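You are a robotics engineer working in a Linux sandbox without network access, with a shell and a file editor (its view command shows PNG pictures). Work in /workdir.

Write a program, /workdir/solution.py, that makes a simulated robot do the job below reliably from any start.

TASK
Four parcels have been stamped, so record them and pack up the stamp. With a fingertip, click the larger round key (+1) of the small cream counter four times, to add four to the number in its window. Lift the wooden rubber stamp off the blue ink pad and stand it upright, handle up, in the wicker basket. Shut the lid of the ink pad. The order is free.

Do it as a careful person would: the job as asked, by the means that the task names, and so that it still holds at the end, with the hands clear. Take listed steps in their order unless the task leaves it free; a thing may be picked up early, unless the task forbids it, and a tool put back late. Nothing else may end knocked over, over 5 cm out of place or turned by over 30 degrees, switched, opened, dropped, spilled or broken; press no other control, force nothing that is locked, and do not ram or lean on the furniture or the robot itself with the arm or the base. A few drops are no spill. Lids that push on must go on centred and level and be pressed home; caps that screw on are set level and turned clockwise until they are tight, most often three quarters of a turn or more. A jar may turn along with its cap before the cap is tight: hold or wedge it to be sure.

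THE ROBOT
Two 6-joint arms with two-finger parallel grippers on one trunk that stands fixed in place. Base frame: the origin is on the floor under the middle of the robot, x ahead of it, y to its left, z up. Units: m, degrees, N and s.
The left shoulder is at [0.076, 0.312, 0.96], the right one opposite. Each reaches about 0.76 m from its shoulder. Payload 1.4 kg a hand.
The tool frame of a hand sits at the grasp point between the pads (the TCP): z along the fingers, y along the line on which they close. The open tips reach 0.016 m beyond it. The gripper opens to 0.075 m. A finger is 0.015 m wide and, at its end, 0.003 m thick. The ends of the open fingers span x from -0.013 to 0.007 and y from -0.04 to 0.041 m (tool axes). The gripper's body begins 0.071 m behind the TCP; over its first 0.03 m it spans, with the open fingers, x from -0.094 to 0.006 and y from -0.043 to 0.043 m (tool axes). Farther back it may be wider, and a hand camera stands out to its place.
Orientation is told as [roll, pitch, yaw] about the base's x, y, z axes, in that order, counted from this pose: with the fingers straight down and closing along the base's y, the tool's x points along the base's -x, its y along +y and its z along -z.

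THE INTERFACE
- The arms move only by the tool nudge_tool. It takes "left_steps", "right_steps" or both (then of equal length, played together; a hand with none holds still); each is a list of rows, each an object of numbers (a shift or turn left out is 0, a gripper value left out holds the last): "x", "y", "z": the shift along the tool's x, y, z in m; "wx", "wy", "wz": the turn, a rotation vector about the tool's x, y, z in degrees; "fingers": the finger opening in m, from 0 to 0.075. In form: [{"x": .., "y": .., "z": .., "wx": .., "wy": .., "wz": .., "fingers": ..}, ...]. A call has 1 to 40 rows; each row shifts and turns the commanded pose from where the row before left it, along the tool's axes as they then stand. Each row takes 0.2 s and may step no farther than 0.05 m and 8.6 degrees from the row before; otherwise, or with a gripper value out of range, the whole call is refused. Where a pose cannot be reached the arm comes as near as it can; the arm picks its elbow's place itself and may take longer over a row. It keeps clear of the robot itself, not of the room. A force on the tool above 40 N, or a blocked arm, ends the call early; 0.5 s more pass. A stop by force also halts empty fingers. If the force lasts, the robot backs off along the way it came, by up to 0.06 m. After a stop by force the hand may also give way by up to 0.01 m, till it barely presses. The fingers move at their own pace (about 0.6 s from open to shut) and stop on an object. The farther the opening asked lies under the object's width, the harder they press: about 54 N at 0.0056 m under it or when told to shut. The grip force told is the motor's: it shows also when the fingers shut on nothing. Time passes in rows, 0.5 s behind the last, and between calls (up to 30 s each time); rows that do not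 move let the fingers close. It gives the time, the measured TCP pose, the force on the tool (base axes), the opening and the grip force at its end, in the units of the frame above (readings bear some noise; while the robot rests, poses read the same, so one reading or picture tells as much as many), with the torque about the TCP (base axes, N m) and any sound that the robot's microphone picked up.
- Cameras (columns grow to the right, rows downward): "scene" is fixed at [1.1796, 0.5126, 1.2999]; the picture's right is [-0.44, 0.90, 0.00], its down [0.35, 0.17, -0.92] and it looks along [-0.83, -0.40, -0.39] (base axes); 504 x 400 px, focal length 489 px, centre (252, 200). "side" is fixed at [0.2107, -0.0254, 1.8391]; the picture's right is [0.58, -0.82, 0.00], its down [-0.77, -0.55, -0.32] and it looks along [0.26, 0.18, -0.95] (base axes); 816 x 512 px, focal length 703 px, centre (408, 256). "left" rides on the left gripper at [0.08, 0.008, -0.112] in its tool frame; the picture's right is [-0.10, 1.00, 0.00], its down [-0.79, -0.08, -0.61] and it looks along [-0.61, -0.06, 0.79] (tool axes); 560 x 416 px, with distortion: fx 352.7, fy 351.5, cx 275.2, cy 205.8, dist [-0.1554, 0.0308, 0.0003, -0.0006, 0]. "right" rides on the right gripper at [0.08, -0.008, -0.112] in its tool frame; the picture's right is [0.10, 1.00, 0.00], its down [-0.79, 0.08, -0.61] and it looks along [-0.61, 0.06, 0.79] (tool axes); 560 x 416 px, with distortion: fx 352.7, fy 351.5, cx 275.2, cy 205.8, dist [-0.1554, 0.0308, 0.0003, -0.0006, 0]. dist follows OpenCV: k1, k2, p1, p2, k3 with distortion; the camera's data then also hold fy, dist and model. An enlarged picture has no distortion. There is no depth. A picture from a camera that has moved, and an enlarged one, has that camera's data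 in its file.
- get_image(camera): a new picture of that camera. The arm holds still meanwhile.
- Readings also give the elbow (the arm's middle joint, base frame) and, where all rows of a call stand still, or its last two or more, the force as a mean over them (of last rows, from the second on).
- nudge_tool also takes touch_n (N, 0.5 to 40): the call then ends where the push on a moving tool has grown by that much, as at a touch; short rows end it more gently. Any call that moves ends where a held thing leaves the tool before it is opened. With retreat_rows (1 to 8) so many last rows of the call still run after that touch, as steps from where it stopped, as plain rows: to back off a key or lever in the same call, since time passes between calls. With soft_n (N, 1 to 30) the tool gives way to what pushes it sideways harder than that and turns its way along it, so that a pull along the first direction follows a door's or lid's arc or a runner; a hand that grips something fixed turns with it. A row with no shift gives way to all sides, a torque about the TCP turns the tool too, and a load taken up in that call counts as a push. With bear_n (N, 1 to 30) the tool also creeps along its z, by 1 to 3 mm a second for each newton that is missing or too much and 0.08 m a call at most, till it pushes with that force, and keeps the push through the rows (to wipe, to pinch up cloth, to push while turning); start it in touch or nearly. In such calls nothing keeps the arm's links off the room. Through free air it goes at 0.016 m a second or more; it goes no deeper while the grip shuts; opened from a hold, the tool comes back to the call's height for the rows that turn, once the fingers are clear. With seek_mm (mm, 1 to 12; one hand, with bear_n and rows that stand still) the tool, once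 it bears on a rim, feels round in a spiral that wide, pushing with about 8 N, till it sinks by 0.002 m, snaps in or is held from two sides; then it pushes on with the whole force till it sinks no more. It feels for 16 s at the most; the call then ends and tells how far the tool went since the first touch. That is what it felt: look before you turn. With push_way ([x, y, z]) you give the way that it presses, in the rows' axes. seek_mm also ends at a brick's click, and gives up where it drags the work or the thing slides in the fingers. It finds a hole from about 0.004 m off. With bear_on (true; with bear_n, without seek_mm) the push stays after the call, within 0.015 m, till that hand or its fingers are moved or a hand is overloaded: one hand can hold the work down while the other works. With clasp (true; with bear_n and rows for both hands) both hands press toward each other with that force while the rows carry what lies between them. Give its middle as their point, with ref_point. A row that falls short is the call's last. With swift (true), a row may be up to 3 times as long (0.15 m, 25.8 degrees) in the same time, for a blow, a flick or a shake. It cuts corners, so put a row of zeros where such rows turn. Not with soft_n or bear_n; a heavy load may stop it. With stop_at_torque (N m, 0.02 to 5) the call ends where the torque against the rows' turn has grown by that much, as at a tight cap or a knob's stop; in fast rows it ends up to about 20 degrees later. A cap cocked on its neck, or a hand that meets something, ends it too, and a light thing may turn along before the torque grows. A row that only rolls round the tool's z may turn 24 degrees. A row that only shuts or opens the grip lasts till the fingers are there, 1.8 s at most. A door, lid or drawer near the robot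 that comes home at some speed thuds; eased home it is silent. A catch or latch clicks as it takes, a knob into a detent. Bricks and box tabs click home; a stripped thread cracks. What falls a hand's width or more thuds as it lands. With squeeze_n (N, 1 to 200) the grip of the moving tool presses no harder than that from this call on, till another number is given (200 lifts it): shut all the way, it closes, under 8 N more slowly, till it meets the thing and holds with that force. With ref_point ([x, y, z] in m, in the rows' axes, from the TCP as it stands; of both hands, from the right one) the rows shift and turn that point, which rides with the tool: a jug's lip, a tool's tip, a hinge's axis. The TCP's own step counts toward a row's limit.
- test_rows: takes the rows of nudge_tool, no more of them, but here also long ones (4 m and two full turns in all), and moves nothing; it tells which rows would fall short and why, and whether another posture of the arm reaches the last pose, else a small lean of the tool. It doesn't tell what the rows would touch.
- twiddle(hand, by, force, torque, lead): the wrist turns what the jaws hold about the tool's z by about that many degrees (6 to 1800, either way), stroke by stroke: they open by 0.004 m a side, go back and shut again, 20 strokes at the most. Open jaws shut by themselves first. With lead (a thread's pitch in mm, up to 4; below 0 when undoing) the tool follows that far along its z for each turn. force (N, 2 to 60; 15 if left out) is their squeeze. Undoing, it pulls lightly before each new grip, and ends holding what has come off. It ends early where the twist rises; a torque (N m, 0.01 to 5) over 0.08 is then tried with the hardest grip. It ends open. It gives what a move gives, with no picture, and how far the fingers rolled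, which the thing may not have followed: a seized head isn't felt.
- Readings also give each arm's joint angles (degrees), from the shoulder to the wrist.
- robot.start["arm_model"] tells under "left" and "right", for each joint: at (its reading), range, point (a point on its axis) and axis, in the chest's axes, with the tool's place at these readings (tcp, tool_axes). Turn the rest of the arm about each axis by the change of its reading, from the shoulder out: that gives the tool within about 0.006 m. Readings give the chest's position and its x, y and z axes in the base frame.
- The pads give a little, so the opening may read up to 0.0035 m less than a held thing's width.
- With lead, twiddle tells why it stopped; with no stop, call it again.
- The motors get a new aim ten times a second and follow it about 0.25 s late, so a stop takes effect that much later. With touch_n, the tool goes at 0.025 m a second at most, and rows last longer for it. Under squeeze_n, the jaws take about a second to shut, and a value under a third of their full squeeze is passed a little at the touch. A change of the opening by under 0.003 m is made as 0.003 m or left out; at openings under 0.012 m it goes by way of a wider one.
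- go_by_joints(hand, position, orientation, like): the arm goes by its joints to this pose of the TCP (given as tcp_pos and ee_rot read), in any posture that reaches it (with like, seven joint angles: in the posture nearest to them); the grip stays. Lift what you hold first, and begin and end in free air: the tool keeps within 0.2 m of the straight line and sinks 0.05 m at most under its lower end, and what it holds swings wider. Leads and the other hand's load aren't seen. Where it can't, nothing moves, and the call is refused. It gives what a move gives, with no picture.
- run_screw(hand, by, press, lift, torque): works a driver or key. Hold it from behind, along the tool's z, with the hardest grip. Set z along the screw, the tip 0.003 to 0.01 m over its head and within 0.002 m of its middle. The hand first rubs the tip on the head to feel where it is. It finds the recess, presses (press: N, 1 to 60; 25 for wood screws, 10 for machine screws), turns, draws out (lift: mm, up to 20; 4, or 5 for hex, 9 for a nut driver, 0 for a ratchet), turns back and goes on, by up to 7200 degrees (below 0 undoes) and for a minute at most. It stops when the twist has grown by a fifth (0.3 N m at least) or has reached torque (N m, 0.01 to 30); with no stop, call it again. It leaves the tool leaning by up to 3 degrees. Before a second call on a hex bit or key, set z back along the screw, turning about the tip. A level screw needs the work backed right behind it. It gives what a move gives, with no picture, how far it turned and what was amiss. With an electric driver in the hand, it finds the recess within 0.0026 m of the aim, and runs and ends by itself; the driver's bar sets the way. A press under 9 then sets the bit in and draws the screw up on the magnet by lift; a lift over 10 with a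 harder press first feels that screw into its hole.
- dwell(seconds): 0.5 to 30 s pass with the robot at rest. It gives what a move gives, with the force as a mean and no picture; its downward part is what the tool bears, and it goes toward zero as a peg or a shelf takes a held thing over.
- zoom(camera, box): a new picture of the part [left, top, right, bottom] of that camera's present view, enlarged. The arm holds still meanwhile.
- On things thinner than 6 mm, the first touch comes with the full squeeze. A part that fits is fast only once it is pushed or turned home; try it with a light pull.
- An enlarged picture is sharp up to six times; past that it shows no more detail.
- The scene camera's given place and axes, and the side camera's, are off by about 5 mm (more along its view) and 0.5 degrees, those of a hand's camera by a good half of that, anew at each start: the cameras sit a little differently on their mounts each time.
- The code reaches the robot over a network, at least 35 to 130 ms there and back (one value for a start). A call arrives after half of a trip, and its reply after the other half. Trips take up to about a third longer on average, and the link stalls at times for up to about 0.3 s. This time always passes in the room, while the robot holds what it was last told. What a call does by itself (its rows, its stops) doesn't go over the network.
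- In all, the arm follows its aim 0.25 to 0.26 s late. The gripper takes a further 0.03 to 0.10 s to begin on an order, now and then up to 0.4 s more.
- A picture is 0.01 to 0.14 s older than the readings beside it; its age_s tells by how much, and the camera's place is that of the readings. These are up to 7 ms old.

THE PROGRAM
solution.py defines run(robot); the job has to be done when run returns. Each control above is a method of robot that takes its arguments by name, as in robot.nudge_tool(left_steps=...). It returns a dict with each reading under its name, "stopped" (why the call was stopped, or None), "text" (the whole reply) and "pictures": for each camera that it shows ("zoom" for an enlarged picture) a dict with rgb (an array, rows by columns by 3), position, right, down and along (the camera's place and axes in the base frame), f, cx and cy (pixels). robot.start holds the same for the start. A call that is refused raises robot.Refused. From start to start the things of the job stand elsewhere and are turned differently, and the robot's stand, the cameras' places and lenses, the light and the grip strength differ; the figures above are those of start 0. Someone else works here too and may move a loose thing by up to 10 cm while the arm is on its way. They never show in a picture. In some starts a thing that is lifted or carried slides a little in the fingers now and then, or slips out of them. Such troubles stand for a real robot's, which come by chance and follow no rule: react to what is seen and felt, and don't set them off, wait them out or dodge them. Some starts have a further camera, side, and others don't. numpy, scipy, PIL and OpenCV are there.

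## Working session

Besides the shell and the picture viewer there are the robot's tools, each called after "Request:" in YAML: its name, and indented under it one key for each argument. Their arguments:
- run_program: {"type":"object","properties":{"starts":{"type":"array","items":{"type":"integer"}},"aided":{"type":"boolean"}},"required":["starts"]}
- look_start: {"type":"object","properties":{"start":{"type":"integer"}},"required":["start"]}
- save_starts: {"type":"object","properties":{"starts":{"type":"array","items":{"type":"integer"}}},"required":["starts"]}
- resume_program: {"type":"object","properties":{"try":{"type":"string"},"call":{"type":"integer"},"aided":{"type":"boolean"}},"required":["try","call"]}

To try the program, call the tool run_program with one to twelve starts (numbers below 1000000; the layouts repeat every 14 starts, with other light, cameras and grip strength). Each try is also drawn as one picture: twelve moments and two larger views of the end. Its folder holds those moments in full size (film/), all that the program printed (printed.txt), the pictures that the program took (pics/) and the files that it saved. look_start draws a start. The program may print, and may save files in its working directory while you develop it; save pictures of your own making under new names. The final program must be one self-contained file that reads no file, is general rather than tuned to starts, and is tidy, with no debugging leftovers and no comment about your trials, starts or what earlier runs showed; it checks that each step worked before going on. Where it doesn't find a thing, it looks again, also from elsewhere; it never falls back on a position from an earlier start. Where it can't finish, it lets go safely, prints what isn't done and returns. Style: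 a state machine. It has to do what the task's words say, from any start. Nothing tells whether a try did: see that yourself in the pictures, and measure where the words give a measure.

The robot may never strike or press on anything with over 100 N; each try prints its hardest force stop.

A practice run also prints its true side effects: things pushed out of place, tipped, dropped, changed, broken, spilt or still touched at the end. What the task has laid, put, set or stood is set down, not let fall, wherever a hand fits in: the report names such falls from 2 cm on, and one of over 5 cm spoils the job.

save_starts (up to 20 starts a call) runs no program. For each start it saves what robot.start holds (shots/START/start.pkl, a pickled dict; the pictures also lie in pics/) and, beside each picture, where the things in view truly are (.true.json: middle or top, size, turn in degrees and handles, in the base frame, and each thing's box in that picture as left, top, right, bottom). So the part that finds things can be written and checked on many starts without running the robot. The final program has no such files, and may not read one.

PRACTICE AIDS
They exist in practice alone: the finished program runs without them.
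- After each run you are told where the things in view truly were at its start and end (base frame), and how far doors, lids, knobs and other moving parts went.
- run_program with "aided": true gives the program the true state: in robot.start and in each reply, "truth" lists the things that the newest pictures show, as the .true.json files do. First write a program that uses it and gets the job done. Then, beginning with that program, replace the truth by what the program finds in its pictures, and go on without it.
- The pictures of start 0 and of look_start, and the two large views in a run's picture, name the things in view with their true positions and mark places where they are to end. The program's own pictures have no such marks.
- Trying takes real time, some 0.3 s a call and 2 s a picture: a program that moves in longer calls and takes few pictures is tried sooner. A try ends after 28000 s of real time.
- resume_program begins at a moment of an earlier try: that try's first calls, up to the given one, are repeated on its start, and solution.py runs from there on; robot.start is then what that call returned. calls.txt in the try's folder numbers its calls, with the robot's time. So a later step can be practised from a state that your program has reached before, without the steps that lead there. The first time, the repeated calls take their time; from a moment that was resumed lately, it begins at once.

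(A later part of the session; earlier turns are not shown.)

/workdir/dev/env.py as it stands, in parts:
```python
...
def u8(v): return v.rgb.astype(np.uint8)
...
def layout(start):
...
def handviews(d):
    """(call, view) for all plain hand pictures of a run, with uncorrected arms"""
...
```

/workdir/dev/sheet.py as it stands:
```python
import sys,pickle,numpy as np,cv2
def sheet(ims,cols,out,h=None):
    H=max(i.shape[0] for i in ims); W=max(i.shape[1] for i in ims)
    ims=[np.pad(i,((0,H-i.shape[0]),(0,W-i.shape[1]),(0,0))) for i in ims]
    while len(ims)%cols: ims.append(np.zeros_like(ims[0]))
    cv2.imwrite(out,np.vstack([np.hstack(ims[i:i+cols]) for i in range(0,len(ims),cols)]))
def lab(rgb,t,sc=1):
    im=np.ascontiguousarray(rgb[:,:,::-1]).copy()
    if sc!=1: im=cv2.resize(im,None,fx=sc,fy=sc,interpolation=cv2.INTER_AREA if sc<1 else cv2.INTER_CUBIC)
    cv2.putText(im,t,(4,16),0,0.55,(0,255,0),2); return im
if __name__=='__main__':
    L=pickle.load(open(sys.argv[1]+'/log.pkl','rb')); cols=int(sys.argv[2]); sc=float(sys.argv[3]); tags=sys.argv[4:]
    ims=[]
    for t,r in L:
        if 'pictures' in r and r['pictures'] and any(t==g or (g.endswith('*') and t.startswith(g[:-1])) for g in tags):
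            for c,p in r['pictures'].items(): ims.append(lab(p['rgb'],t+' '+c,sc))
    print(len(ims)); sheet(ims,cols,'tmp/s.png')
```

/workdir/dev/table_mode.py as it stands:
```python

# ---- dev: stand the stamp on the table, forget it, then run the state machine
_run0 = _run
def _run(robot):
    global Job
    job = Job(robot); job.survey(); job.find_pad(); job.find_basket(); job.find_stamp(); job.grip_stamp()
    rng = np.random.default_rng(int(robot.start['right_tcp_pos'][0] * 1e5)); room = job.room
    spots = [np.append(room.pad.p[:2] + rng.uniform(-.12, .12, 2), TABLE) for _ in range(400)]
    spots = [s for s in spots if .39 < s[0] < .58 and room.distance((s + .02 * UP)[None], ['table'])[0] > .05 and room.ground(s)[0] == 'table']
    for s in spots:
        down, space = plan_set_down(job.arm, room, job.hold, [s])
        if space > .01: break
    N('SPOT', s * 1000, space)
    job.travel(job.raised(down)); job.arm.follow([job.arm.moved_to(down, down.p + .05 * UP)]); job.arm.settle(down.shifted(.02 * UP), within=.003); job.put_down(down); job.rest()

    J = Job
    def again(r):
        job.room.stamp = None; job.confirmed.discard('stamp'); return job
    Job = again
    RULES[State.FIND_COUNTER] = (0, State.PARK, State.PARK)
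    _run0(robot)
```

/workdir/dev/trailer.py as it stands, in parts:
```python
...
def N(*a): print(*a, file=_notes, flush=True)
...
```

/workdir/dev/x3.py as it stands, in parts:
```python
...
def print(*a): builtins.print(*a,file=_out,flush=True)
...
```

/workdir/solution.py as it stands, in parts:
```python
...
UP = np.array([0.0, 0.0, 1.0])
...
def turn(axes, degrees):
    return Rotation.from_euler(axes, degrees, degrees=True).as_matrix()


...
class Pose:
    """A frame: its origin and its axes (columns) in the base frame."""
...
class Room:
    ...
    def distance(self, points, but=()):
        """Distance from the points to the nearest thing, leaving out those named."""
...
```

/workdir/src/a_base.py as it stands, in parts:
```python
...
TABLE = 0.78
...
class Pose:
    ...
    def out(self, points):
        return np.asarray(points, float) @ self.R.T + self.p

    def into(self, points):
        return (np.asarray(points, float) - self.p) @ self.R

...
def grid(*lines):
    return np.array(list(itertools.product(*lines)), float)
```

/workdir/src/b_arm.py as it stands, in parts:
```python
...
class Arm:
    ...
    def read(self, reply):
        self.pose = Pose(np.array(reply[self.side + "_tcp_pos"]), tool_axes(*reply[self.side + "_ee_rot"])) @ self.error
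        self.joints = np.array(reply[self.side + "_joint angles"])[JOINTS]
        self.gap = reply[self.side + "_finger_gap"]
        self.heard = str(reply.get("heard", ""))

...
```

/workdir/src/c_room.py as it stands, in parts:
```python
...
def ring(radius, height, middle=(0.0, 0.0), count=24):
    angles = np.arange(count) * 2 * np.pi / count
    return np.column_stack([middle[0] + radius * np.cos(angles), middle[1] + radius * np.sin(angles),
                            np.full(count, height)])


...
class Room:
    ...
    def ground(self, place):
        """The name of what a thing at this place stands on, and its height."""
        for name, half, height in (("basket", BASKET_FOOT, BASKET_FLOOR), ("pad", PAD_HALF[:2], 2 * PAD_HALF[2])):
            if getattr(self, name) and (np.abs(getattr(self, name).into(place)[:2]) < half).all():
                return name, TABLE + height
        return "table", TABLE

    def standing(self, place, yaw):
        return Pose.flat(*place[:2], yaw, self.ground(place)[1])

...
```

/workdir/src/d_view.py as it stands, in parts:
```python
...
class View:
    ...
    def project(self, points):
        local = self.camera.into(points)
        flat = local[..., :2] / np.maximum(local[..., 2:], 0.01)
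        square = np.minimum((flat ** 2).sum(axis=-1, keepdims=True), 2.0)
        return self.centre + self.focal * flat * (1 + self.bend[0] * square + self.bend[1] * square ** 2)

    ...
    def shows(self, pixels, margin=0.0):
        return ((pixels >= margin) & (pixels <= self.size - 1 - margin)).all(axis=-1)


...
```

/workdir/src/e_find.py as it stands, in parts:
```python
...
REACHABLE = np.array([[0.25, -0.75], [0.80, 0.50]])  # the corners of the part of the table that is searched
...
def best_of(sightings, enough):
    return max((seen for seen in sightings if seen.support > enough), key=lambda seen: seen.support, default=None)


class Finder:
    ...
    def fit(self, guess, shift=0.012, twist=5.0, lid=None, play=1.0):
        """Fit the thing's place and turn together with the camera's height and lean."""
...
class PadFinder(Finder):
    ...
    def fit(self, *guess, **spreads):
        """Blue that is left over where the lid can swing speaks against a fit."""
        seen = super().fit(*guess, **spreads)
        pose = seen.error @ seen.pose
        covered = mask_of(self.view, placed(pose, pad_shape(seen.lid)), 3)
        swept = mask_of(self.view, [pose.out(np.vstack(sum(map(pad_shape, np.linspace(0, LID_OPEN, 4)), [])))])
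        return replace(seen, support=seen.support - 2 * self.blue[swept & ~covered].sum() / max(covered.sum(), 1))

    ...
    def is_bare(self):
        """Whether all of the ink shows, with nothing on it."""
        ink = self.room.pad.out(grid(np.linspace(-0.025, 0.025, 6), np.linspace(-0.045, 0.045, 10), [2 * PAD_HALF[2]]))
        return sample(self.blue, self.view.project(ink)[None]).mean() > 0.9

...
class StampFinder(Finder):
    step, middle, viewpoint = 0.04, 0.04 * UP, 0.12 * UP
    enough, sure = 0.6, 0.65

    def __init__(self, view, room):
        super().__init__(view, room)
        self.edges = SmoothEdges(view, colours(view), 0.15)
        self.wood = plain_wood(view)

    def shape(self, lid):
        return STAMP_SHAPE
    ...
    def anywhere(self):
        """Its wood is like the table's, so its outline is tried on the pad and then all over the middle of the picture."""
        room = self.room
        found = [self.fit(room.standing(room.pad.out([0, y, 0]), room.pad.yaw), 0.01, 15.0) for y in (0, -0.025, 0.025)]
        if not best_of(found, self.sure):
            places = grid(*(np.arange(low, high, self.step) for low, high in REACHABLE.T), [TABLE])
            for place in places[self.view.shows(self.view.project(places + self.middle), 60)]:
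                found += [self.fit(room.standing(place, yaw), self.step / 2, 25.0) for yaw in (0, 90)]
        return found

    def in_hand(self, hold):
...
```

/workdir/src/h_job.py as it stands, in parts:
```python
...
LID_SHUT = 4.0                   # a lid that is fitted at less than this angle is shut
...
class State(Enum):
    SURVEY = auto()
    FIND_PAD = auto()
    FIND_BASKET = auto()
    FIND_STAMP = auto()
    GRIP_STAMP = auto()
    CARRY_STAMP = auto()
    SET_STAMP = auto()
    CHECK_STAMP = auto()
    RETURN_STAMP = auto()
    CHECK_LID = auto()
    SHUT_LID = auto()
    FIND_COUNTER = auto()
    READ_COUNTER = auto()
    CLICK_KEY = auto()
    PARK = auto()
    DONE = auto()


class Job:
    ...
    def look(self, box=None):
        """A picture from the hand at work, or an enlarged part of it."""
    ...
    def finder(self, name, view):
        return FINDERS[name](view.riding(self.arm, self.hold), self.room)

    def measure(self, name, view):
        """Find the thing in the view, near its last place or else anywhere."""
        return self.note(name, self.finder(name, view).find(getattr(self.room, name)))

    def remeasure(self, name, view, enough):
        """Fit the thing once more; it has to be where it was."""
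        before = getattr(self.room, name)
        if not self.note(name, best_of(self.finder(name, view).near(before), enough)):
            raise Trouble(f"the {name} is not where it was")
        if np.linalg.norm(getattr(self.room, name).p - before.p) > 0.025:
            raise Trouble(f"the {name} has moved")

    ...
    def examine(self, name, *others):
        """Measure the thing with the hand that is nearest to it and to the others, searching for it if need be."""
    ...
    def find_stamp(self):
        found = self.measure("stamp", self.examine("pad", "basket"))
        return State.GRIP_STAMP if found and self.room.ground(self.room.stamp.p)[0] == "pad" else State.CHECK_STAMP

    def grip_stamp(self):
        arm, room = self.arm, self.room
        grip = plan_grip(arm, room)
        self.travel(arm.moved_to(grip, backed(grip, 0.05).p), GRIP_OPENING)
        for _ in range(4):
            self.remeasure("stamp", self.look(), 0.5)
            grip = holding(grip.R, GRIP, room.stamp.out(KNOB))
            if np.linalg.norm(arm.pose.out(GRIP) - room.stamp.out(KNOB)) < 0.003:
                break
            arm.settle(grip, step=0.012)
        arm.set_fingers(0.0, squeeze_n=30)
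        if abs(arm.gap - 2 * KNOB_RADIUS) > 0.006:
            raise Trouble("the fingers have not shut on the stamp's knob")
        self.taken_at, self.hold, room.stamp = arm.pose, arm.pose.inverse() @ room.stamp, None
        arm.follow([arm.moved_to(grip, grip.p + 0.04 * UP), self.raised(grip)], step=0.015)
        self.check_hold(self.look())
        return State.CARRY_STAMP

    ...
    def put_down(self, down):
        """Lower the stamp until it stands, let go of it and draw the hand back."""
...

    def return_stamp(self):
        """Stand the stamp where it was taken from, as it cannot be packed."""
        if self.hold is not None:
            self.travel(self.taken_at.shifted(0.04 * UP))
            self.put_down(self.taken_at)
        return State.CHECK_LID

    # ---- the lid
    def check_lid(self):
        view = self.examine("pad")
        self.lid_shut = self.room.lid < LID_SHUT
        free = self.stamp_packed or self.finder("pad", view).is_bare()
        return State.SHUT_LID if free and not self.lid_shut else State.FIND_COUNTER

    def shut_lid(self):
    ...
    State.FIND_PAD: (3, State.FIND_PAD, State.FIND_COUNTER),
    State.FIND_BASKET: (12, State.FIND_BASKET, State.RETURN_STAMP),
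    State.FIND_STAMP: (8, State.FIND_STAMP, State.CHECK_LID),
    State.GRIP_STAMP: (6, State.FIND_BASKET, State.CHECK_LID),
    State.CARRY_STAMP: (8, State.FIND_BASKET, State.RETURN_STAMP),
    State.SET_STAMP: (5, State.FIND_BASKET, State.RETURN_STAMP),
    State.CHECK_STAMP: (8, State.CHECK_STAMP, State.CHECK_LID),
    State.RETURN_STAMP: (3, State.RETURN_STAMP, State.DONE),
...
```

Request:
run_program:
  starts: [1,2,5,7,9,13]
  aided: true

```text
start 1: the program ran to its end; ended at 349 s after 107 calls; force stops 0; side effects: none; picture: runs/025_start1/film.png
truly, at the start (base frame, m): row key of the counter middle [0.442, 0.158, 0.8], slid to -0.0 (shut 0.0, open 0.002); rubber stamp middle [0.43, -0.116, 0.831], turned -90.0 degrees; work basket top [0.405, -0.359, 0.788], turned 74.0 degrees; lid of the ink pad middle [0.481, -0.116, 0.822], turned to 105.1 degrees (shut 0.0, open 180.0); work basket middle [0.405, -0.359, 0.83], turned 74.0 degrees; ink pad middle [0.43, -0.116, 0.786], turned -90.0 degrees; zero key of the counter middle [0.436, 0.134, 0.8], slid to -0.0 (shut 0.0, open 0.002); row counter middle [0.46, 0.15, 0.79], turned -90.0 degrees; lever of the button press middle [0.643, 0.532, 1.087], turned to -0.0 degrees (shut 0.0, open 62.0)
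truly, at the end (base frame, m): row key of the counter middle [0.442, 0.158, 0.8], slid to -0.0 (shut 0.0, open 0.002); rubber stamp middle [0.531, -0.064, 0.819], turned -89.0 degrees; work basket top [0.405, -0.359, 0.788], turned 74.0 degrees; lid of the ink pad middle [0.429, -0.117, 0.795], turned to -0.0 degrees (shut 0.0, open 180.0); work basket middle [0.405, -0.359, 0.83], turned 74.0 degrees; zero key of the counter middle [0.436, 0.134, 0.8], slid to -0.0 (shut 0.0, open 0.002); row counter middle [0.46, 0.15, 0.79], turned -90.0 degrees; ink pad middle [0.429, -0.117, 0.786], turned -90.0 degrees; lever of the button press middle [0.643, 0.532, 1.087], turned to -0.0 degrees (shut 0.0, open 62.0)
truly, parts that move: row key of the counter slides from 0 (shut) to 2 (open) mm: -0 at the start, -0 to -0 on the way, -0 at the end; lid of the ink pad turns from 0 (shut) to 180 (open) degrees: 105.1 at the start, -0 to 105.1 on the way, -0 at the end; zero key of the counter slides from 0 (shut) to 2 (open) mm: -0 at the start, -0 to -0 on the way, -0 at the end; lever of the button press turns from 0 (shut) to 62 (open) degrees: -0 at the start, -0 to -0 on the way, -0 at the end; kitchen scale tare button slides from 0 (shut) to 2 (open) mm: -0 at the start, -0 to -0 on the way, -0 at the end; ram of the button press slides from 0 (shut) to 48 (open) mm: 0 at the start, 0 to 0 on the way, 0 at the end
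CHECK_STAMP: the stamp is nowhere to be seen
Not done: the stamp does not stand in the basket; 0 instead of 4 have been added to the counter.

start 2: the program ran to its end; ended at 378 s after 98 calls; force stops 0; side effects: none; picture: runs/025_start2/film.png
truly, at the start (base frame, m): row key of the counter middle [0.442, 0.258, 0.8], slid to -0.0 (shut 0.0, open 0.002); rubber stamp middle [0.43, -0.104, 0.831], turned -90.0 degrees; work basket top [0.442, -0.358, 0.788], turned -143.0 degrees; lid of the ink pad middle [0.481, -0.104, 0.822], turned to 105.1 degrees (shut 0.0, open 180.0); zero key of the counter middle [0.436, 0.234, 0.8], slid to -0.0 (shut 0.0, open 0.002); row counter middle [0.46, 0.25, 0.79], turned -90.0 degrees; ink pad middle [0.43, -0.104, 0.786], turned -90.0 degrees; work basket middle [0.442, -0.358, 0.83], turned -143.0 degrees
truly, at the end (base frame, m): row key of the counter middle [0.442, 0.258, 0.8], slid to -0.0 (shut 0.0, open 0.002); rubber stamp middle [0.518, -0.142, 0.819], turned -98.0 degrees; work basket top [0.442, -0.358, 0.788], turned -143.0 degrees; lid of the ink pad middle [0.452, -0.105, 0.823], turned to 58.8 degrees (shut 0.0, open 180.0); work basket middle [0.442, -0.358, 0.83], turned -143.0 degrees; zero key of the counter middle [0.436, 0.234, 0.8], slid to -0.0 (shut 0.0, open 0.002); row counter middle [0.46, 0.25, 0.79], turned -90.0 degrees; ink pad middle [0.43, -0.105, 0.786], turned -90.0 degrees; lever of the button press middle [0.643, 0.632, 1.087], turned to -0.0 degrees (shut 0.0, open 62.0)
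truly, parts that move: row key of the counter slides from 0 (shut) to 2 (open) mm: -0 at the start, -0 to -0 on the way, -0 at the end; lid of the ink pad turns from 0 (shut) to 180 (open) degrees: 105.1 at the start, 58.8 to 105.2 on the way, 58.8 at the end; zero key of the counter slides from 0 (shut) to 2 (open) mm: -0 at the start, -0 to -0 on the way, -0 at the end; lever of the button press turns from 0 (shut) to 62 (open) degrees: -0 at the start, -0 to -0 on the way, -0 at the end; kitchen scale tare button slides from 0 (shut) to 2 (open) mm: -0 at the start, -0 to -0 on the way, -0 at the end; ram of the button press slides from 0 (shut) to 48 (open) mm: 0 at the start, 0 to 0 on the way, 0 at the end
CHECK_STAMP: the stamp is nowhere to be seen
Not done: the stamp does not stand in the basket; the lid of the ink pad is not shut; 0 instead of 4 have been added to the counter.

start 5: the program ran to its end; ended at 37 s after 25 calls; force stops 0; side effects: stamp is still touched; picture: runs/025_start5/film.png
truly, at the start (base frame, m): row key of the counter middle [0.492, 0.208, 0.8], slid to -0.0 (shut 0.0, open 0.002); rubber stamp middle [0.449, 0.03, 0.831], turned -90.0 degrees; work basket top [0.431, -0.175, 0.788], turned 90.0 degrees; lid of the ink pad middle [0.5, 0.03, 0.822], turned to 105.1 degrees (shut 0.0, open 180.0); work basket middle [0.431, -0.175, 0.83], turned 90.0 degrees; ink pad middle [0.449, 0.03, 0.786], turned -90.0 degrees; zero key of the counter middle [0.486, 0.184, 0.8], slid to -0.0 (shut 0.0, open 0.002); row counter middle [0.51, 0.2, 0.79], turned -90.0 degrees
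truly, at the end (base frame, m): row key of the counter middle [0.492, 0.208, 0.8], slid to -0.0 (shut 0.0, open 0.002); rubber stamp middle [0.552, -0.08, 0.883], turned -105.0 degrees; work basket top [0.431, -0.175, 0.788], turned 90.0 degrees; lid of the ink pad middle [0.5, 0.029, 0.822], turned to 105.3 degrees (shut 0.0, open 180.0); work basket middle [0.431, -0.175, 0.83], turned 90.0 degrees; ink pad middle [0.449, 0.029, 0.786], turned -90.0 degrees; ball of ladder ribbon middle [0.763, -0.046, 0.833], turned 75.0 degrees; zero key of the counter middle [0.486, 0.184, 0.8], slid to -0.0 (shut 0.0, open 0.002); spool of waxed cord middle [0.795, 0.056, 0.815], turned 153.0 degrees; ball of ladder ribbon middle [0.843, -0.077, 0.832], turned 80.0 degrees; row counter middle [0.51, 0.2, 0.79], turned -90.0 degrees; roll of cotton twine middle [0.836, -0.163, 0.836], turned 79.0 degrees; slack turn of waxed cord middle [0.786, 0.105, 0.798]; wrapped ball of striped viscose middle [0.856, 0.014, 0.835], turned 73.0 degrees; thread-guide mast middle [0.913, -0.064, 0.896], turned -21.0 degrees; ball of ladder ribbon middle [0.922, -0.091, 0.837], turned 92.0 degrees
truly, parts that move: row key of the counter slides from 0 (shut) to 2 (open) mm: -0 at the start, -0 to -0 on the way, -0 at the end; lid of the ink pad turns from 0 (shut) to 180 (open) degrees: 105.1 at the start, 105.1 to 105.3 on the way, 105.3 at the end; zero key of the counter slides from 0 (shut) to 2 (open) mm: -0 at the start, -0 to -0 on the way, -0 at the end
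CRASH f.ahead([self.pose.towards(pose, 0.7), pose])[1:], step=step)
                ~~~~~~~~~~^^^^^^^^^^^^^^^^^^^^^^^^^^^^^^^^^^^^^^
  File "solution.py", line 236, in ahead
    raise Trouble(f"a pose lies out of the {self.side} hand's reach")
<run_path>.Trouble: a pose lies out of the right hand's reach

start 7: the program ran to its end; ended at 149 s after 83 calls; force stops 0; side effects: none; picture: runs/025_start7/film.png
truly, at the start (base frame, m): row key of the counter middle [0.442, 0.258, 0.8], slid to -0.0 (shut 0.0, open 0.002); rubber stamp middle [0.43, -0.016, 0.831], turned -90.0 degrees; work basket top [0.427, -0.334, 0.788], turned 94.0 degrees; lid of the ink pad middle [0.481, -0.016, 0.822], turned to 105.1 degrees (shut 0.0, open 180.0); work basket middle [0.427, -0.334, 0.83], turned 94.0 degrees; ink pad middle [0.43, -0.016, 0.786], turned -90.0 degrees; zero key of the counter middle [0.436, 0.234, 0.8], slid to -0.0 (shut 0.0, open 0.002); row counter middle [0.46, 0.25, 0.79], turned -90.0 degrees
truly, at the end (base frame, m): row key of the counter middle [0.442, 0.258, 0.8], slid to -0.0 (shut 0.0, open 0.002); rubber stamp middle [0.414, -0.339, 0.827], turned -89.0 degrees; work basket top [0.427, -0.334, 0.788], turned 94.0 degrees; lid of the ink pad middle [0.429, -0.016, 0.795], turned to -0.0 degrees (shut 0.0, open 180.0); work basket middle [0.427, -0.334, 0.83], turned 94.0 degrees; zero key of the counter middle [0.436, 0.234, 0.8], slid to -0.0 (shut 0.0, open 0.002); row counter middle [0.46, 0.25, 0.79], turned -90.0 degrees
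truly, parts that move: row key of the counter slides from 0 (shut) to 2 (open) mm: -0 at the start, -0 to -0 on the way, -0 at the end; lid of the ink pad turns from 0 (shut) to 180 (open) degrees: 105.1 at the start, -0 to 105.1 on the way, -0 at the end; zero key of the counter slides from 0 (shut) to 2 (open) mm: -0 at the start, -0 to -0 on the way, -0 at the end; kitchen scale tare button slides from 0 (shut) to 2 (open) mm: -0 at the start, -0 to -0 on the way, -0 at the end
Not done: 0 instead of 4 have been added to the counter.

start 9: the program ran to its end; ended at 206 s after 98 calls; force stops 0; side effects: none; picture: runs/025_start9/film.png
truly, at the start (base frame, m): row key of the counter middle [0.492, 0.158, 0.8], slid to -0.0 (shut 0.0, open 0.002); rubber stamp middle [0.508, -0.02, 0.831], turned -90.0 degrees; work basket top [0.514, -0.266, 0.788], turned -61.0 degrees; lid of the ink pad middle [0.559, -0.02, 0.822], turned to 105.1 degrees (shut 0.0, open 180.0); work basket middle [0.514, -0.266, 0.83], turned -61.0 degrees; ink pad middle [0.508, -0.02, 0.786], turned -90.0 degrees; zero key of the counter middle [0.486, 0.134, 0.8], slid to -0.0 (shut 0.0, open 0.002); lever of the button press middle [0.693, 0.532, 1.087], turned to -0.0 degrees (shut 0.0, open 62.0)
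truly, at the end (base frame, m): row key of the counter middle [0.492, 0.158, 0.8], slid to -0.0 (shut 0.0, open 0.002); rubber stamp middle [0.514, -0.267, 0.827], turned -86.0 degrees; work basket top [0.514, -0.266, 0.788], turned -61.0 degrees; lid of the ink pad middle [0.508, -0.021, 0.795], turned to -0.0 degrees (shut 0.0, open 180.0); work basket middle [0.514, -0.266, 0.83], turned -61.0 degrees; zero key of the counter middle [0.486, 0.134, 0.8], slid to -0.0 (shut 0.0, open 0.002); row counter middle [0.51, 0.15, 0.79], turned -90.0 degrees; lever of the button press middle [0.693, 0.532, 1.087], turned to -0.0 degrees (shut 0.0, open 62.0)
truly, parts that move: row key of the counter slides from 0 (shut) to 2 (open) mm: -0 at the start, -0 to -0 on the way, -0 at the end; lid of the ink pad turns from 0 (shut) to 180 (open) degrees: 105.1 at the start, -0 to 105.1 on the way, -0 at the end; zero key of the counter slides from 0 (shut) to 2 (open) mm: -0 at the start, -0 to -0 on the way, -0 at the end; lever of the button press turns from 0 (shut) to 62 (open) degrees: -0 at the start, -0 to -0 on the way, -0 at the end; kitchen scale tare button slides from 0 (shut) to 2 (open) mm: -0 at the start, -0 to -0 on the way, -0 at the end
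Not done: 0 instead of 4 have been added to the counter.

start 13: the program ran to its end; ended at 176 s after 97 calls; force stops 0; side effects: none; picture: runs/025_start13/film.png
truly, at the start (base frame, m): row key of the counter middle [0.492, 0.158, 0.8], slid to -0.0 (shut 0.0, open 0.002); rubber stamp middle [0.429, -0.02, 0.831], turned -90.0 degrees; work basket top [0.547, -0.404, 0.788], turned -127.0 degrees; lid of the ink pad middle [0.48, -0.02, 0.822], turned to 105.1 degrees (shut 0.0, open 180.0); ink pad middle [0.429, -0.02, 0.786], turned -90.0 degrees; work basket middle [0.547, -0.404, 0.83], turned -127.0 degrees; lever of the button press middle [0.693, 0.532, 1.087], turned to -0.0 degrees (shut 0.0, open 62.0); zero key of the counter middle [0.486, 0.134, 0.8], slid to -0.0 (shut 0.0, open 0.002); row counter middle [0.51, 0.15, 0.79], turned -90.0 degrees
truly, at the end (base frame, m): row key of the counter middle [0.492, 0.158, 0.8], slid to -0.0 (shut 0.0, open 0.002); rubber stamp middle [0.548, -0.407, 0.827], turned -141.0 degrees; work basket top [0.547, -0.404, 0.788], turned -127.0 degrees; lid of the ink pad middle [0.428, -0.02, 0.795], turned to -0.0 degrees (shut 0.0, open 180.0); work basket middle [0.547, -0.404, 0.83], turned -127.0 degrees; zero key of the counter middle [0.486, 0.134, 0.8], slid to -0.0 (shut 0.0, open 0.002); row counter middle [0.51, 0.15, 0.79], turned -90.0 degrees; lever of the button press middle [0.693, 0.532, 1.087], turned to -0.0 degrees (shut 0.0, open 62.0)
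truly, parts that move: row key of the counter slides from 0 (shut) to 2 (open) mm: -0 at the start, -0 to -0 on the way, -0 at the end; lid of the ink pad turns from 0 (shut) to 180 (open) degrees: 105.1 at the start, -0 to 105.1 on the way, -0 at the end; lever of the button press turns from 0 (shut) to 62 (open) degrees: -0 at the start, -0 to -0 on the way, -0 at the end; zero key of the counter slides from 0 (shut) to 2 (open) mm: -0 at the start, -0 to -0 on the way, -0 at the end; kitchen scale tare button slides from 0 (shut) to 2 (open) mm: -0 at the start, -0 to -0 on the way, -0 at the end
Not done: 0 instead of 4 have been added to the counter.
```

```bash
cd /workdir; grep SPOT runs/025_start5/notes.txt; for s in 2 9 13 7; do echo == $s; sed -n '/SPOT/,$p' runs/025_start$s/notes.txt | grep -v TRUE | cut -c1-150 | grep -E 'stamp|[A-Z]_[A-Z]|pad' | sed 's/err.*\] g/g/; s/err.*//' | head -40; done
```

```text
SPOT [558.3 -81.3 780. ] -1.0
== 2
  glance ('counter', [465.0, 256.0], 0) ('pad', [428.0, -105.0], -1) ('basket', [444.0, -368.0], 36)
FIND_PAD call 30 t 47.8 cpu 5.2
  32 r pad sup 0.96 [ 428.1 -105.3  780. ] yaw -0 lid 104.6 
FIND_BASKET call 32 t 51.0 cpu 5.4
FIND_STAMP call 34 t 54.0 cpu 5.8
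  36 r pad sup 0.96 [ 428.2 -104.3  780. ] yaw -0 lid 104.5 
  36 stamp NOT SEEN [0.0, 0.0, 0.0, 0.0, 0.0, 0.0]
CHECK_STAMP call 36 t 57.2 cpu 16.7
  glance ('counter', [465.0, 256.0], 0) ('pad', [428.0, -104.0], 0) ('basket', [445.0, -371.0], -143)
  41 stamp NOT SEEN [0.0, 0.05, 0.29, 0.34, 0.35, 0.57]
  43 stamp NOT SEEN [0.51, 0.51, 0.62, 0.61, 0.41, 0.57]
  45 stamp NOT SEEN [0.0, 0.0, 0.0, 0.0, 0.0, 0.0]
  47 r stamp sup 0.65 [585.6 -46.8 780. ] yaw -2  grip-knob [ 162.5  126.4 -247.3]
  49 stamp NOT SEEN [0.0, 0.0, 0.0, 0.0, 0.6, 0.35]
  51 r stamp sup 0.61 [730.6 138.1 780. ] yaw 97  grip-knob [ 234.7  266.3 -246. ]
  54 stamp NOT SEEN [0.5, 0.53, 0.37, 0.48, 0.4, 0.5]
  57 stamp NOT SEEN [0.4, 0.47, 0.47, 0.67, 0.47, 0.49]
  60 stamp NOT SEEN [0.34, 0.5, 0.46, 0.51, 0.41, 0.46]
  62 r stamp sup 0.63 [ 531.8 -145.9  780. ] yaw -7  grip-knob [   9.  -211.1 -199.9]
  64 r stamp sup 0.60 [ 640.  -183.6  780. ] yaw 86  grip-knob [  87.3   73.3 -131.9]
  66 stamp NOT SEEN [0.57, 0.65, 0.68, 0.54, 0.45, 0.62]
  68 r stamp sup 0.62 [643.6   6.5 780. ] yaw -3  grip-knob [ 189.9 -175.4 -236. ]
  70 stamp NOT SEEN [0.38, 0.59, 0.53, 0.45, 0.31, 0.39]
  72 r stamp sup 0.62 [719.2 178.2 780. ] yaw 85  grip-knob [ 300.   -87.9 -266.4]
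  75 stamp NOT SEEN [0.5, 0.44, 0.44, 0.46, 0.53, 0.53]
  78 stamp NOT SEEN [0.4, 0.39, 0.36, 0.36, 0.41, 0.41]
  81 l stamp sup 0.67 [629.4 209.8 780. ] yaw 86  grip-knob [ 124.8  148.  -225.9]
  84 stamp NOT SEEN [0.34, 0.0, 0.0, 0.0, 0.4, 0.0]
  TROUBLE the stamp is nowhere to be seen []
CHECK_LID call 86 t 355.3 cpu 200.2
  88 r pad sup 0.98 [ 429.1 -104.5  780. ] yaw -1 lid 104.5 
SHUT_LID call 88 t 358.6 cpu 200.4
  91 r pad sup 0.96 [ 429.9 -104.7  780. ] yaw -0 lid 105.0 
CHECK_LID call 95 t 373.6 cpu 200.7
  97 r pad sup 0.88 [ 428.  -103.3  780. ] yaw -1 lid 57.4 
== 9
  glance ('counter', [509.0, 152.0], 0) ('pad', [503.0, -13.0], 1) ('basket', [516.0, -267.0], -60)
FIND_PAD call 36 t 50.6 cpu 4.9
  38 r pad sup 1.00 [503.7 -13.7 780. ] yaw 1 lid 104.5 
FIND_BASKET call 38 t 55.4 cpu 5.1
FIND_STAMP call 40 t 58.4 cpu 5.2
  42 r pad sup 1.00 [505.6 -14.4 780. ] yaw 1 lid 104.1 
  42 stamp NOT SEEN [0.0, 0.0, 0.0, 0.0, 0.0, 0.0]
CHECK_STAMP call 42 t 61.4 cpu 15.3
  glance ('counter', [509.0, 152.0], 0) ('pad', [506.0, -14.0], 1) ('basket', [514.0, -267.0], -60)
  47 stamp NOT SEEN [0.69, 0.0, 0.48, 0.3, 0.5, 0.46]
  49 r stamp sup 0.67 [ 517.3 -342.7  788. ] yaw 83  grip-knob [ 157.   -40.5 -227. ]
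  51 r stamp sup 0.75 [ 706.8 -153.2  780. ] yaw 25  grip-knob [ 168.4 -206.8 -157.6]
  53 stamp NOT SEEN [0.48, 0.45, 0.43, 0.53, 0.52, 0.39]
  55 r stamp sup 0.86 [393.1 -74.2 780. ] yaw -1  grip-knob [  62.4 -121.  -215.6]
  57 r stamp sup 0.84 [394.3 -75.2 780. ] yaw 0  grip-knob [   3.4   -2.4 -112.8]
GRIP_STAMP call 57 t 140.4 cpu 65.3
  59 r stamp sup 0.81 [395.  -76.9 780. ] yaw 0  grip-knob [ -3.7   1.  -54.3]
  61 r stamp sup 0.79 [391.9 -77.1 780. ] yaw 1  grip-knob [-0.7 -0.5  2.1]
CARRY_STAMP call 64 t 149.0 cpu 66.0
SET_STAMP call 66 t 151.8 cpu 66.3
CHECK_STAMP call 72 t 161.5 cpu 66.5
  74 r stamp sup 0.85 [ 516.  -264.5  788. ] yaw 4  grip-knob [  3.7   0.1 -98.6]
CHECK_LID call 74 t 163.9 cpu 66.8
  76 r pad sup 0.99 [502.8 -15.5 780. ] yaw 1 lid 104.7 
SHUT_LID call 76 t 166.7 cpu 67.0
  79 r pad sup 0.96 [508.2 -18.2 780. ] yaw 1 lid 105.3 
CHECK_LID call 83 t 181.5 cpu 68.4
  85 r pad sup 0.89 [505.4 -12.8 780. ] yaw 0 lid 56.7 
SHUT_LID call 85 t 184.1 cpu 68.5
  88 r pad sup 0.93 [507.7 -13.6 780. ] yaw -1 lid 57.3 
CHECK_LID call 95 t 198.9 cpu 70.0
  97 r pad sup 1.00 [507.2 -14.8 780. ] yaw 1 lid -0.1 
== 13
  glance ('counter', [504.0, 152.0], 0) ('pad', [429.0, -20.0], -2) ('basket', [543.0, -416.0], 51)
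FIND_PAD call 36 t 49.7 cpu 5.4
  38 r pad sup 0.99 [428.  -19.6 780. ] yaw -2 lid 104.3 
FIND_BASKET call 38 t 53.9 cpu 5.6
FIND_STAMP call 40 t 57.3 cpu 5.8
  42 r pad sup 1.00 [428.8 -19.8 780. ] yaw -2 lid 104.2 
  42 stamp NOT SEEN [0.0, 0.0, 0.0, 0.0, 0.0, 0.0]
CHECK_STAMP call 42 t 60.9 cpu 16.9
  glance ('counter', [504.0, 152.0], 0) ('pad', [429.0, -20.0], -2) ('basket', [545.0, -417.0], 51)
  47 stamp NOT SEEN [0.0, 0.0, 0.38, 0.56, 0.4, 0.35]
  49 r stamp sup 0.92 [ 472.5 -131.4  780. ] yaw -18  grip-knob [  61.1 -234.9 -225.5]
  51 r stamp sup 0.83 [ 458.1 -124.   780. ] yaw -18  grip-knob [  -6.7  -15.3 -110.7]
GRIP_STAMP call 51 t 107.0 cpu 41.4
  53 r stamp sup 0.88 [ 457.1 -123.1  780. ] yaw -18  grip-knob [ -4.9  -3.8 -53.8]
  55 r stamp sup 0.85 [ 453.1 -122.6  780. ] yaw -18  grip-knob [-2.1 -1.5  3.8]
  58 r stamp sup 0.85 [ 453.4 -122.6  780. ] yaw -18  grip-knob [-1.1 -0.1 -0.2]
CARRY_STAMP call 61 t 117.7 cpu 42.5
SET_STAMP call 63 t 122.0 cpu 42.8
CHECK_STAMP call 71 t 133.9 cpu 42.9
  73 r stamp sup 0.98 [ 555.3 -411.1  788. ] yaw -55  grip-knob [   6.1    2.5 -100.4]
CHECK_LID call 73 t 135.3 cpu 43.3
  75 r pad sup 0.99 [426.2 -19.5 780. ] yaw -2 lid 104.4 
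SHUT_LID call 75 t 140.6 cpu 43.5
  78 r pad sup 0.99 [431.3 -15.8 780. ] yaw -3 lid 104.3 
CHECK_LID call 82 t 155.0 cpu 43.8
  84 r pad sup 0.88 [430.5 -19.2 780. ] yaw -3 lid 58.1 
SHUT_LID call 84 t 156.2 cpu 44.0
  87 r pad sup 0.99 [435.7 -15.1 780. ] yaw -4 lid 58.2 
CHECK_LID call 94 t 170.1 cpu 44.2
  96 r pad sup 1.00 [442.2 -25.  780. ] yaw -3 lid -0.2 
== 7
  glance ('counter', [459.0, 251.0], 1) ('pad', [432.0, -17.0], -2) ('basket', [435.0, -347.0], -87)
FIND_PAD call 30 t 51.1 cpu 5.0
  32 r pad sup 0.99 [431.7 -18.3 780. ] yaw -2 lid 104.4 
FIND_BASKET call 32 t 55.6 cpu 5.2
FIND_STAMP call 34 t 59.8 cpu 5.4
  36 r pad sup 0.99 [433.6 -17.6 780. ] yaw -1 lid 103.9 
  36 r stamp sup 0.69 [ 508.2 -137.8  780. ] yaw 10  grip-knob [ -10.5  140.  -116.5]
CHECK_STAMP call 36 t 63.9 cpu 16.0
  38 r stamp sup 0.73 [ 510.4 -133.6  780. ] yaw 10  grip-knob [  -0.3    0.4 -113.5]
GRIP_STAMP call 40 t 79.7 cpu 17.0
  42 r stamp sup 0.66 [ 506.6 -133.5  780. ] yaw 12  grip-knob [ -1.9  -2.3 -54. ]
  45 r stamp sup 0.78 [ 506.2 -131.6  780. ] yaw 12  grip-knob [ 0.3 -1.6  2.1]
CARRY_STAMP call 48 t 91.7 cpu 17.8
SET_STAMP call 50 t 95.1 cpu 18.2
CHECK_STAMP call 57 t 106.0 cpu 18.3
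  59 r stamp sup 0.82 [ 420.5 -340.1  788. ] yaw 0  grip-knob [   3.1    1.  -106.5]
CHECK_LID call 59 t 107.8 cpu 19.0
  61 r pad sup 0.96 [424.6 -18.8 780. ] yaw -1 lid 105.8 
SHUT_LID call 61 t 111.9 cpu 19.1
  64 r pad sup 0.99 [433.8 -18.1 780. ] yaw -1 lid 104.5 
CHECK_LID call 68 t 127.0 cpu 19.4
  70 r pad sup 0.95 [439.2 -20.6 780. ] yaw -2 lid 57.0 
SHUT_LID call 70 t 128.2 cpu 19.6
  73 r pad sup 1.00 [439.7 -15.4 780. ] yaw -3 lid 56.1 
CHECK_LID call 80 t 143.1 cpu 19.9
  82 r pad sup 0.99 [444.9 -23.8 780. ] yaw -2 lid 0.0 
```

```bash
cd /workdir; cat > dev/q8.py <<'EOF'
exec(open('dev/env.py').read())
ims=[]
for st,lo,hi,k in ((1,32,70,4),(2,32,70,4),(9,30,60,4)):
    V=[(i,v) for i,v in handviews(f'runs/025_start{st}') if lo<=i<=hi]
    for i,v in V[:k]: ims.append(lab(u8(v)[:330],f'{st} {i}',.65))
sheet(ims,4,'tmp/s.png')
EOF
export OMP_NUM_THREADS=1 OPENBLAS_NUM_THREADS=1; python3 dev/q8.py
```

```text
(no output)
```

View /workdir/tmp/s.png

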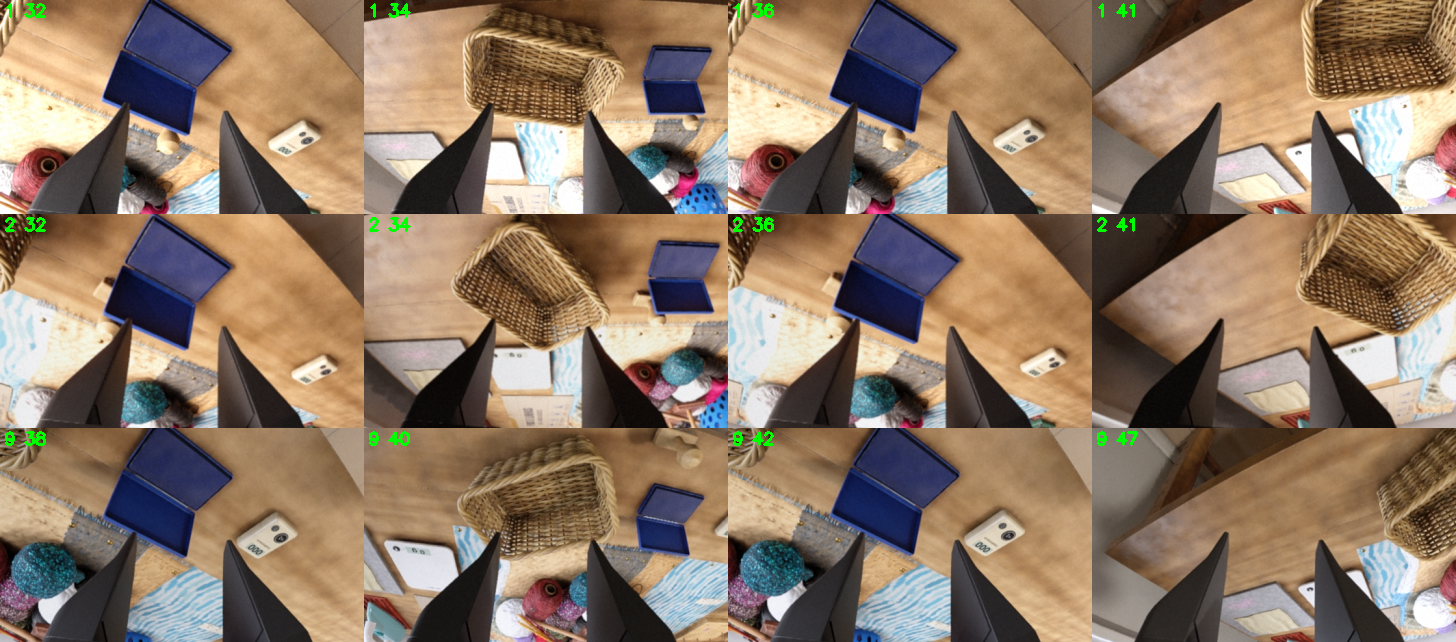

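```bash
cd /workdir; python3 - <<'EOF'
def sub(f,a,b):
    s=open(f).read(); assert s.count(a)==1,(f,a,s.count(a)); open(f,'w').write(s.replace(a,b))
sub('src/e_find.py','''        """Its wood is like the table's, so its outline is tried on the pad and then all over the middle of the picture."""
        room = self.room
        found = [self.fit(room.standing(room.pad.out([0, y, 0]), room.pad.yaw), 0.01, 15.0) for y in (0, -0.025, 0.025)]
        if not best_of(found, self.sure):
            places = grid(*(np.arange(low, high, self.step) for low, high in REACHABLE.T), [TABLE])
            for place in places[self.view.shows(self.view.project(places + self.middle), 60)]:
                found += [self.fit(room.standing(place, yaw), self.step / 2, 25.0) for yaw in (0, 90)]
        return found
''','''        """Its wood is like the table's, so it is looked for by its outline alone, all round its last place."""
        places = self.room.stamp.p + np.vstack([ring(k * self.step, 0, count=max(1, 6 * k)) for k in range(4)])
        found = [self.fit(self.room.standing(place, yaw), self.step / 2, 25.0)
                 for place in places[self.view.shows(self.view.project(places + self.middle), 20)] for yaw in (0, 90)]
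        return [self.fit(self.room.standing(seen.pose.p, seen.pose.yaw)) for seen in found if seen.support > self.enough]
''')
sub('src/e_find.py','enough, sure = 0.6, 0.65','enough, sure = 0.62, 0.7')
f='src/h_job.py'
sub(f,'''        found = self.measure("stamp", self.examine("pad", "basket"))
        return State.GRIP_STAMP if found and self.room.ground(self.room.stamp.p)[0] == "pad" else State.CHECK_STAMP
''','''        view, room = self.examine("pad", "basket"), self.room
        room.stamp = room.stamp or room.standing(room.pad.p, room.pad.yaw)
        return State.GRIP_STAMP if self.measure("stamp", view) and room.ground(room.stamp.p)[0] == "pad" else State.CHECK_STAMP
''')
sub(f,'    RETURN_STAMP = auto()','    GIVE_UP_STAMP = auto()')
sub(f,'''    def return_stamp(self):
        """Stand the stamp where it was taken from, as it cannot be packed."""
''','''    def give_up_stamp(self):
        """Stand a held stamp where it was taken from. The lid is shut all the same, unless something is on the ink."""
''')
sub(f,'''            self.put_down(self.taken_at)
        return State.CHECK_LID
''','''            self.put_down(self.taken_at)
        return State.CHECK_LID if self.finder("pad", self.examine("pad")).is_bare() else State.FIND_COUNTER
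''')
sub(f,'''        view = self.examine("pad")
        self.lid_shut = self.room.lid < LID_SHUT
        free = self.stamp_packed or self.finder("pad", view).is_bare()
        return State.SHUT_LID if free and not self.lid_shut else State.FIND_COUNTER
''','''        self.examine("pad")
        self.lid_shut = self.room.lid < LID_SHUT
        return State.FIND_COUNTER if self.lid_shut else State.SHUT_LID
''')
s=open(f).read()
s=s.replace('State.RETURN_STAMP','State.GIVE_UP_STAMP')
for a in ('(8, State.FIND_STAMP, ','(6, State.FIND_BASKET, ','(8, State.CHECK_STAMP, '):
    assert a+'State.CHECK_LID)' in s
    s=s.replace(a+'State.CHECK_LID)',a+'State.GIVE_UP_STAMP)')
open(f,'w').write(s)
EOF
sed -n '/^RULES/,$p' src/h_job.py
cat > dev/q9.py <<'EOF'
# stamp offset from pad centre in all layouts
exec(open('dev/env.py').read())
for k in range(14):
    r=layout(k); print(k,r.pad.into(r.stamp.p)*1000,round(r.stamp.yaw-r.pad.yaw),round(r.pad.yaw),round(r.counter.yaw),r.lid)
EOF
python3 dev/q9.py
```

```text
RULES = {
    State.SURVEY: (2, State.SURVEY, State.FIND_PAD),
    State.FIND_PAD: (3, State.FIND_PAD, State.FIND_COUNTER),
    State.FIND_BASKET: (12, State.FIND_BASKET, State.GIVE_UP_STAMP),
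    State.FIND_STAMP: (8, State.FIND_STAMP, State.GIVE_UP_STAMP),
    State.GRIP_STAMP: (6, State.FIND_BASKET, State.GIVE_UP_STAMP),
    State.CARRY_STAMP: (8, State.FIND_BASKET, State.GIVE_UP_STAMP),
    State.SET_STAMP: (5, State.FIND_BASKET, State.GIVE_UP_STAMP),
    State.CHECK_STAMP: (8, State.CHECK_STAMP, State.GIVE_UP_STAMP),
    State.GIVE_UP_STAMP: (3, State.GIVE_UP_STAMP, State.DONE),
    State.CHECK_LID: (9, State.CHECK_LID, State.FIND_COUNTER),
    State.SHUT_LID: (7, State.CHECK_LID, State.FIND_COUNTER),
    State.FIND_COUNTER: (6, State.FIND_COUNTER, State.PARK),
    State.READ_COUNTER: (20, State.FIND_COUNTER, State.PARK),
    State.CLICK_KEY: (12, State.FIND_COUNTER, State.PARK),
    State.PARK: (3, State.PARK, State.DONE),
}


def run(robot):
    job, state = Job(robot), State.SURVEY
    entered = dict.fromkeys(State, 0)
    mishaps = (Trouble, robot.Refused, np.linalg.LinAlgError)
    while state is not State.DONE:
        turns, after_trouble, given_up = RULES[state]
        entered[state] += 1
        if entered[state] > turns:
            state = given_up
            continue
        try:
            state = getattr(job, state.name.lower())()
        except mishaps as mishap:
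            print(f"{state.name}: {mishap}")
            with contextlib.suppress(*mishaps):
                job.back_off()
            state = given_up if isinstance(mishap, Missing) else after_trouble
    job.report()
0 [ 0.  0. 12.] 0 0 0 105.1
1 [ 0.  0. 12.] 0 0 0 105.1
2 [ 0.  0. 12.] 0 0 0 105.1
3 [ 0.  0. 12.] 0 0 0 105.1
4 [ 0.  0. 12.] 0 0 0 105.1
5 [ 0.  0. 12.] 0 0 0 105.1
6 [ 0.  0. 12.] 0 0 0 105.1
7 [ 0.  0. 12.] 0 0 0 105.1
8 [ 0.  0. 12.] 0 0 0 105.1
9 [ 0.  0. 12.] 0 0 0 105.1
10 [ 0.  0. 12.] 0 0 0 105.1
11 [ 0.  0. 12.] 0 0 0 105.1
12 [ 0.  0. 12.] 0 0 0 105.1
13 [ 0.  0. 12.] 0 0 0 105.1
```

```bash
cd /workdir; python3 - <<'EOF'
def sub(f,a,b):
    s=open(f).read(); assert s.count(a)==1,(f,a,s.count(a)); open(f,'w').write(s.replace(a,b))
sub('src/h_job.py','self.remeasure("stamp", self.look(), 0.5)','self.remeasure("stamp", self.look(), 0.6)')
EOF
cat > dev/moved_mode.py <<'EOF'

# ---- dev: shift what the job believes, as if the thing had been moved the other way
_rng = np.random.default_rng()
def _shift(state, names, at):
    f = getattr(Job, state); n = [0]
    def g(s):
        n[0] += 1
        if n[0] in at:
            while True:
                a, r = _rng.uniform(0, 6.28), _rng.uniform(.02, .1); d = np.array([r * np.cos(a), r * np.sin(a), 0]); p = getattr(s.room, names[0]).p + d
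                if .39 < p[0] < .59 and s.room.distance((p + .03 * UP)[None], ['table', 'lid', 'stamp'] + names)[0] > (.1 if names[0] == 'basket' else .06): break
                if _rng.random() < .001: d = d * 0; break
            w = _rng.uniform(-12, 12); N('   SHIFT', names, d * 1000, round(w))
            for name in names: q = getattr(s.room, name); setattr(s.room, name, Pose(q.p + d, turn('z', w) @ q.R))
        return f(s)
    setattr(Job, state, g)
_shift('grip_stamp', ['pad', 'stamp'], [1]); _shift('carry_stamp', ['basket'], [1]); _shift('shut_lid', ['pad'], [1, 3]); _shift('click_key', ['counter'], [2])
EOF
cat src/*.py dev/trailer.py dev/moved_mode.py > solution.py; python3 -m py_compile solution.py
```

```text
(no output)
```

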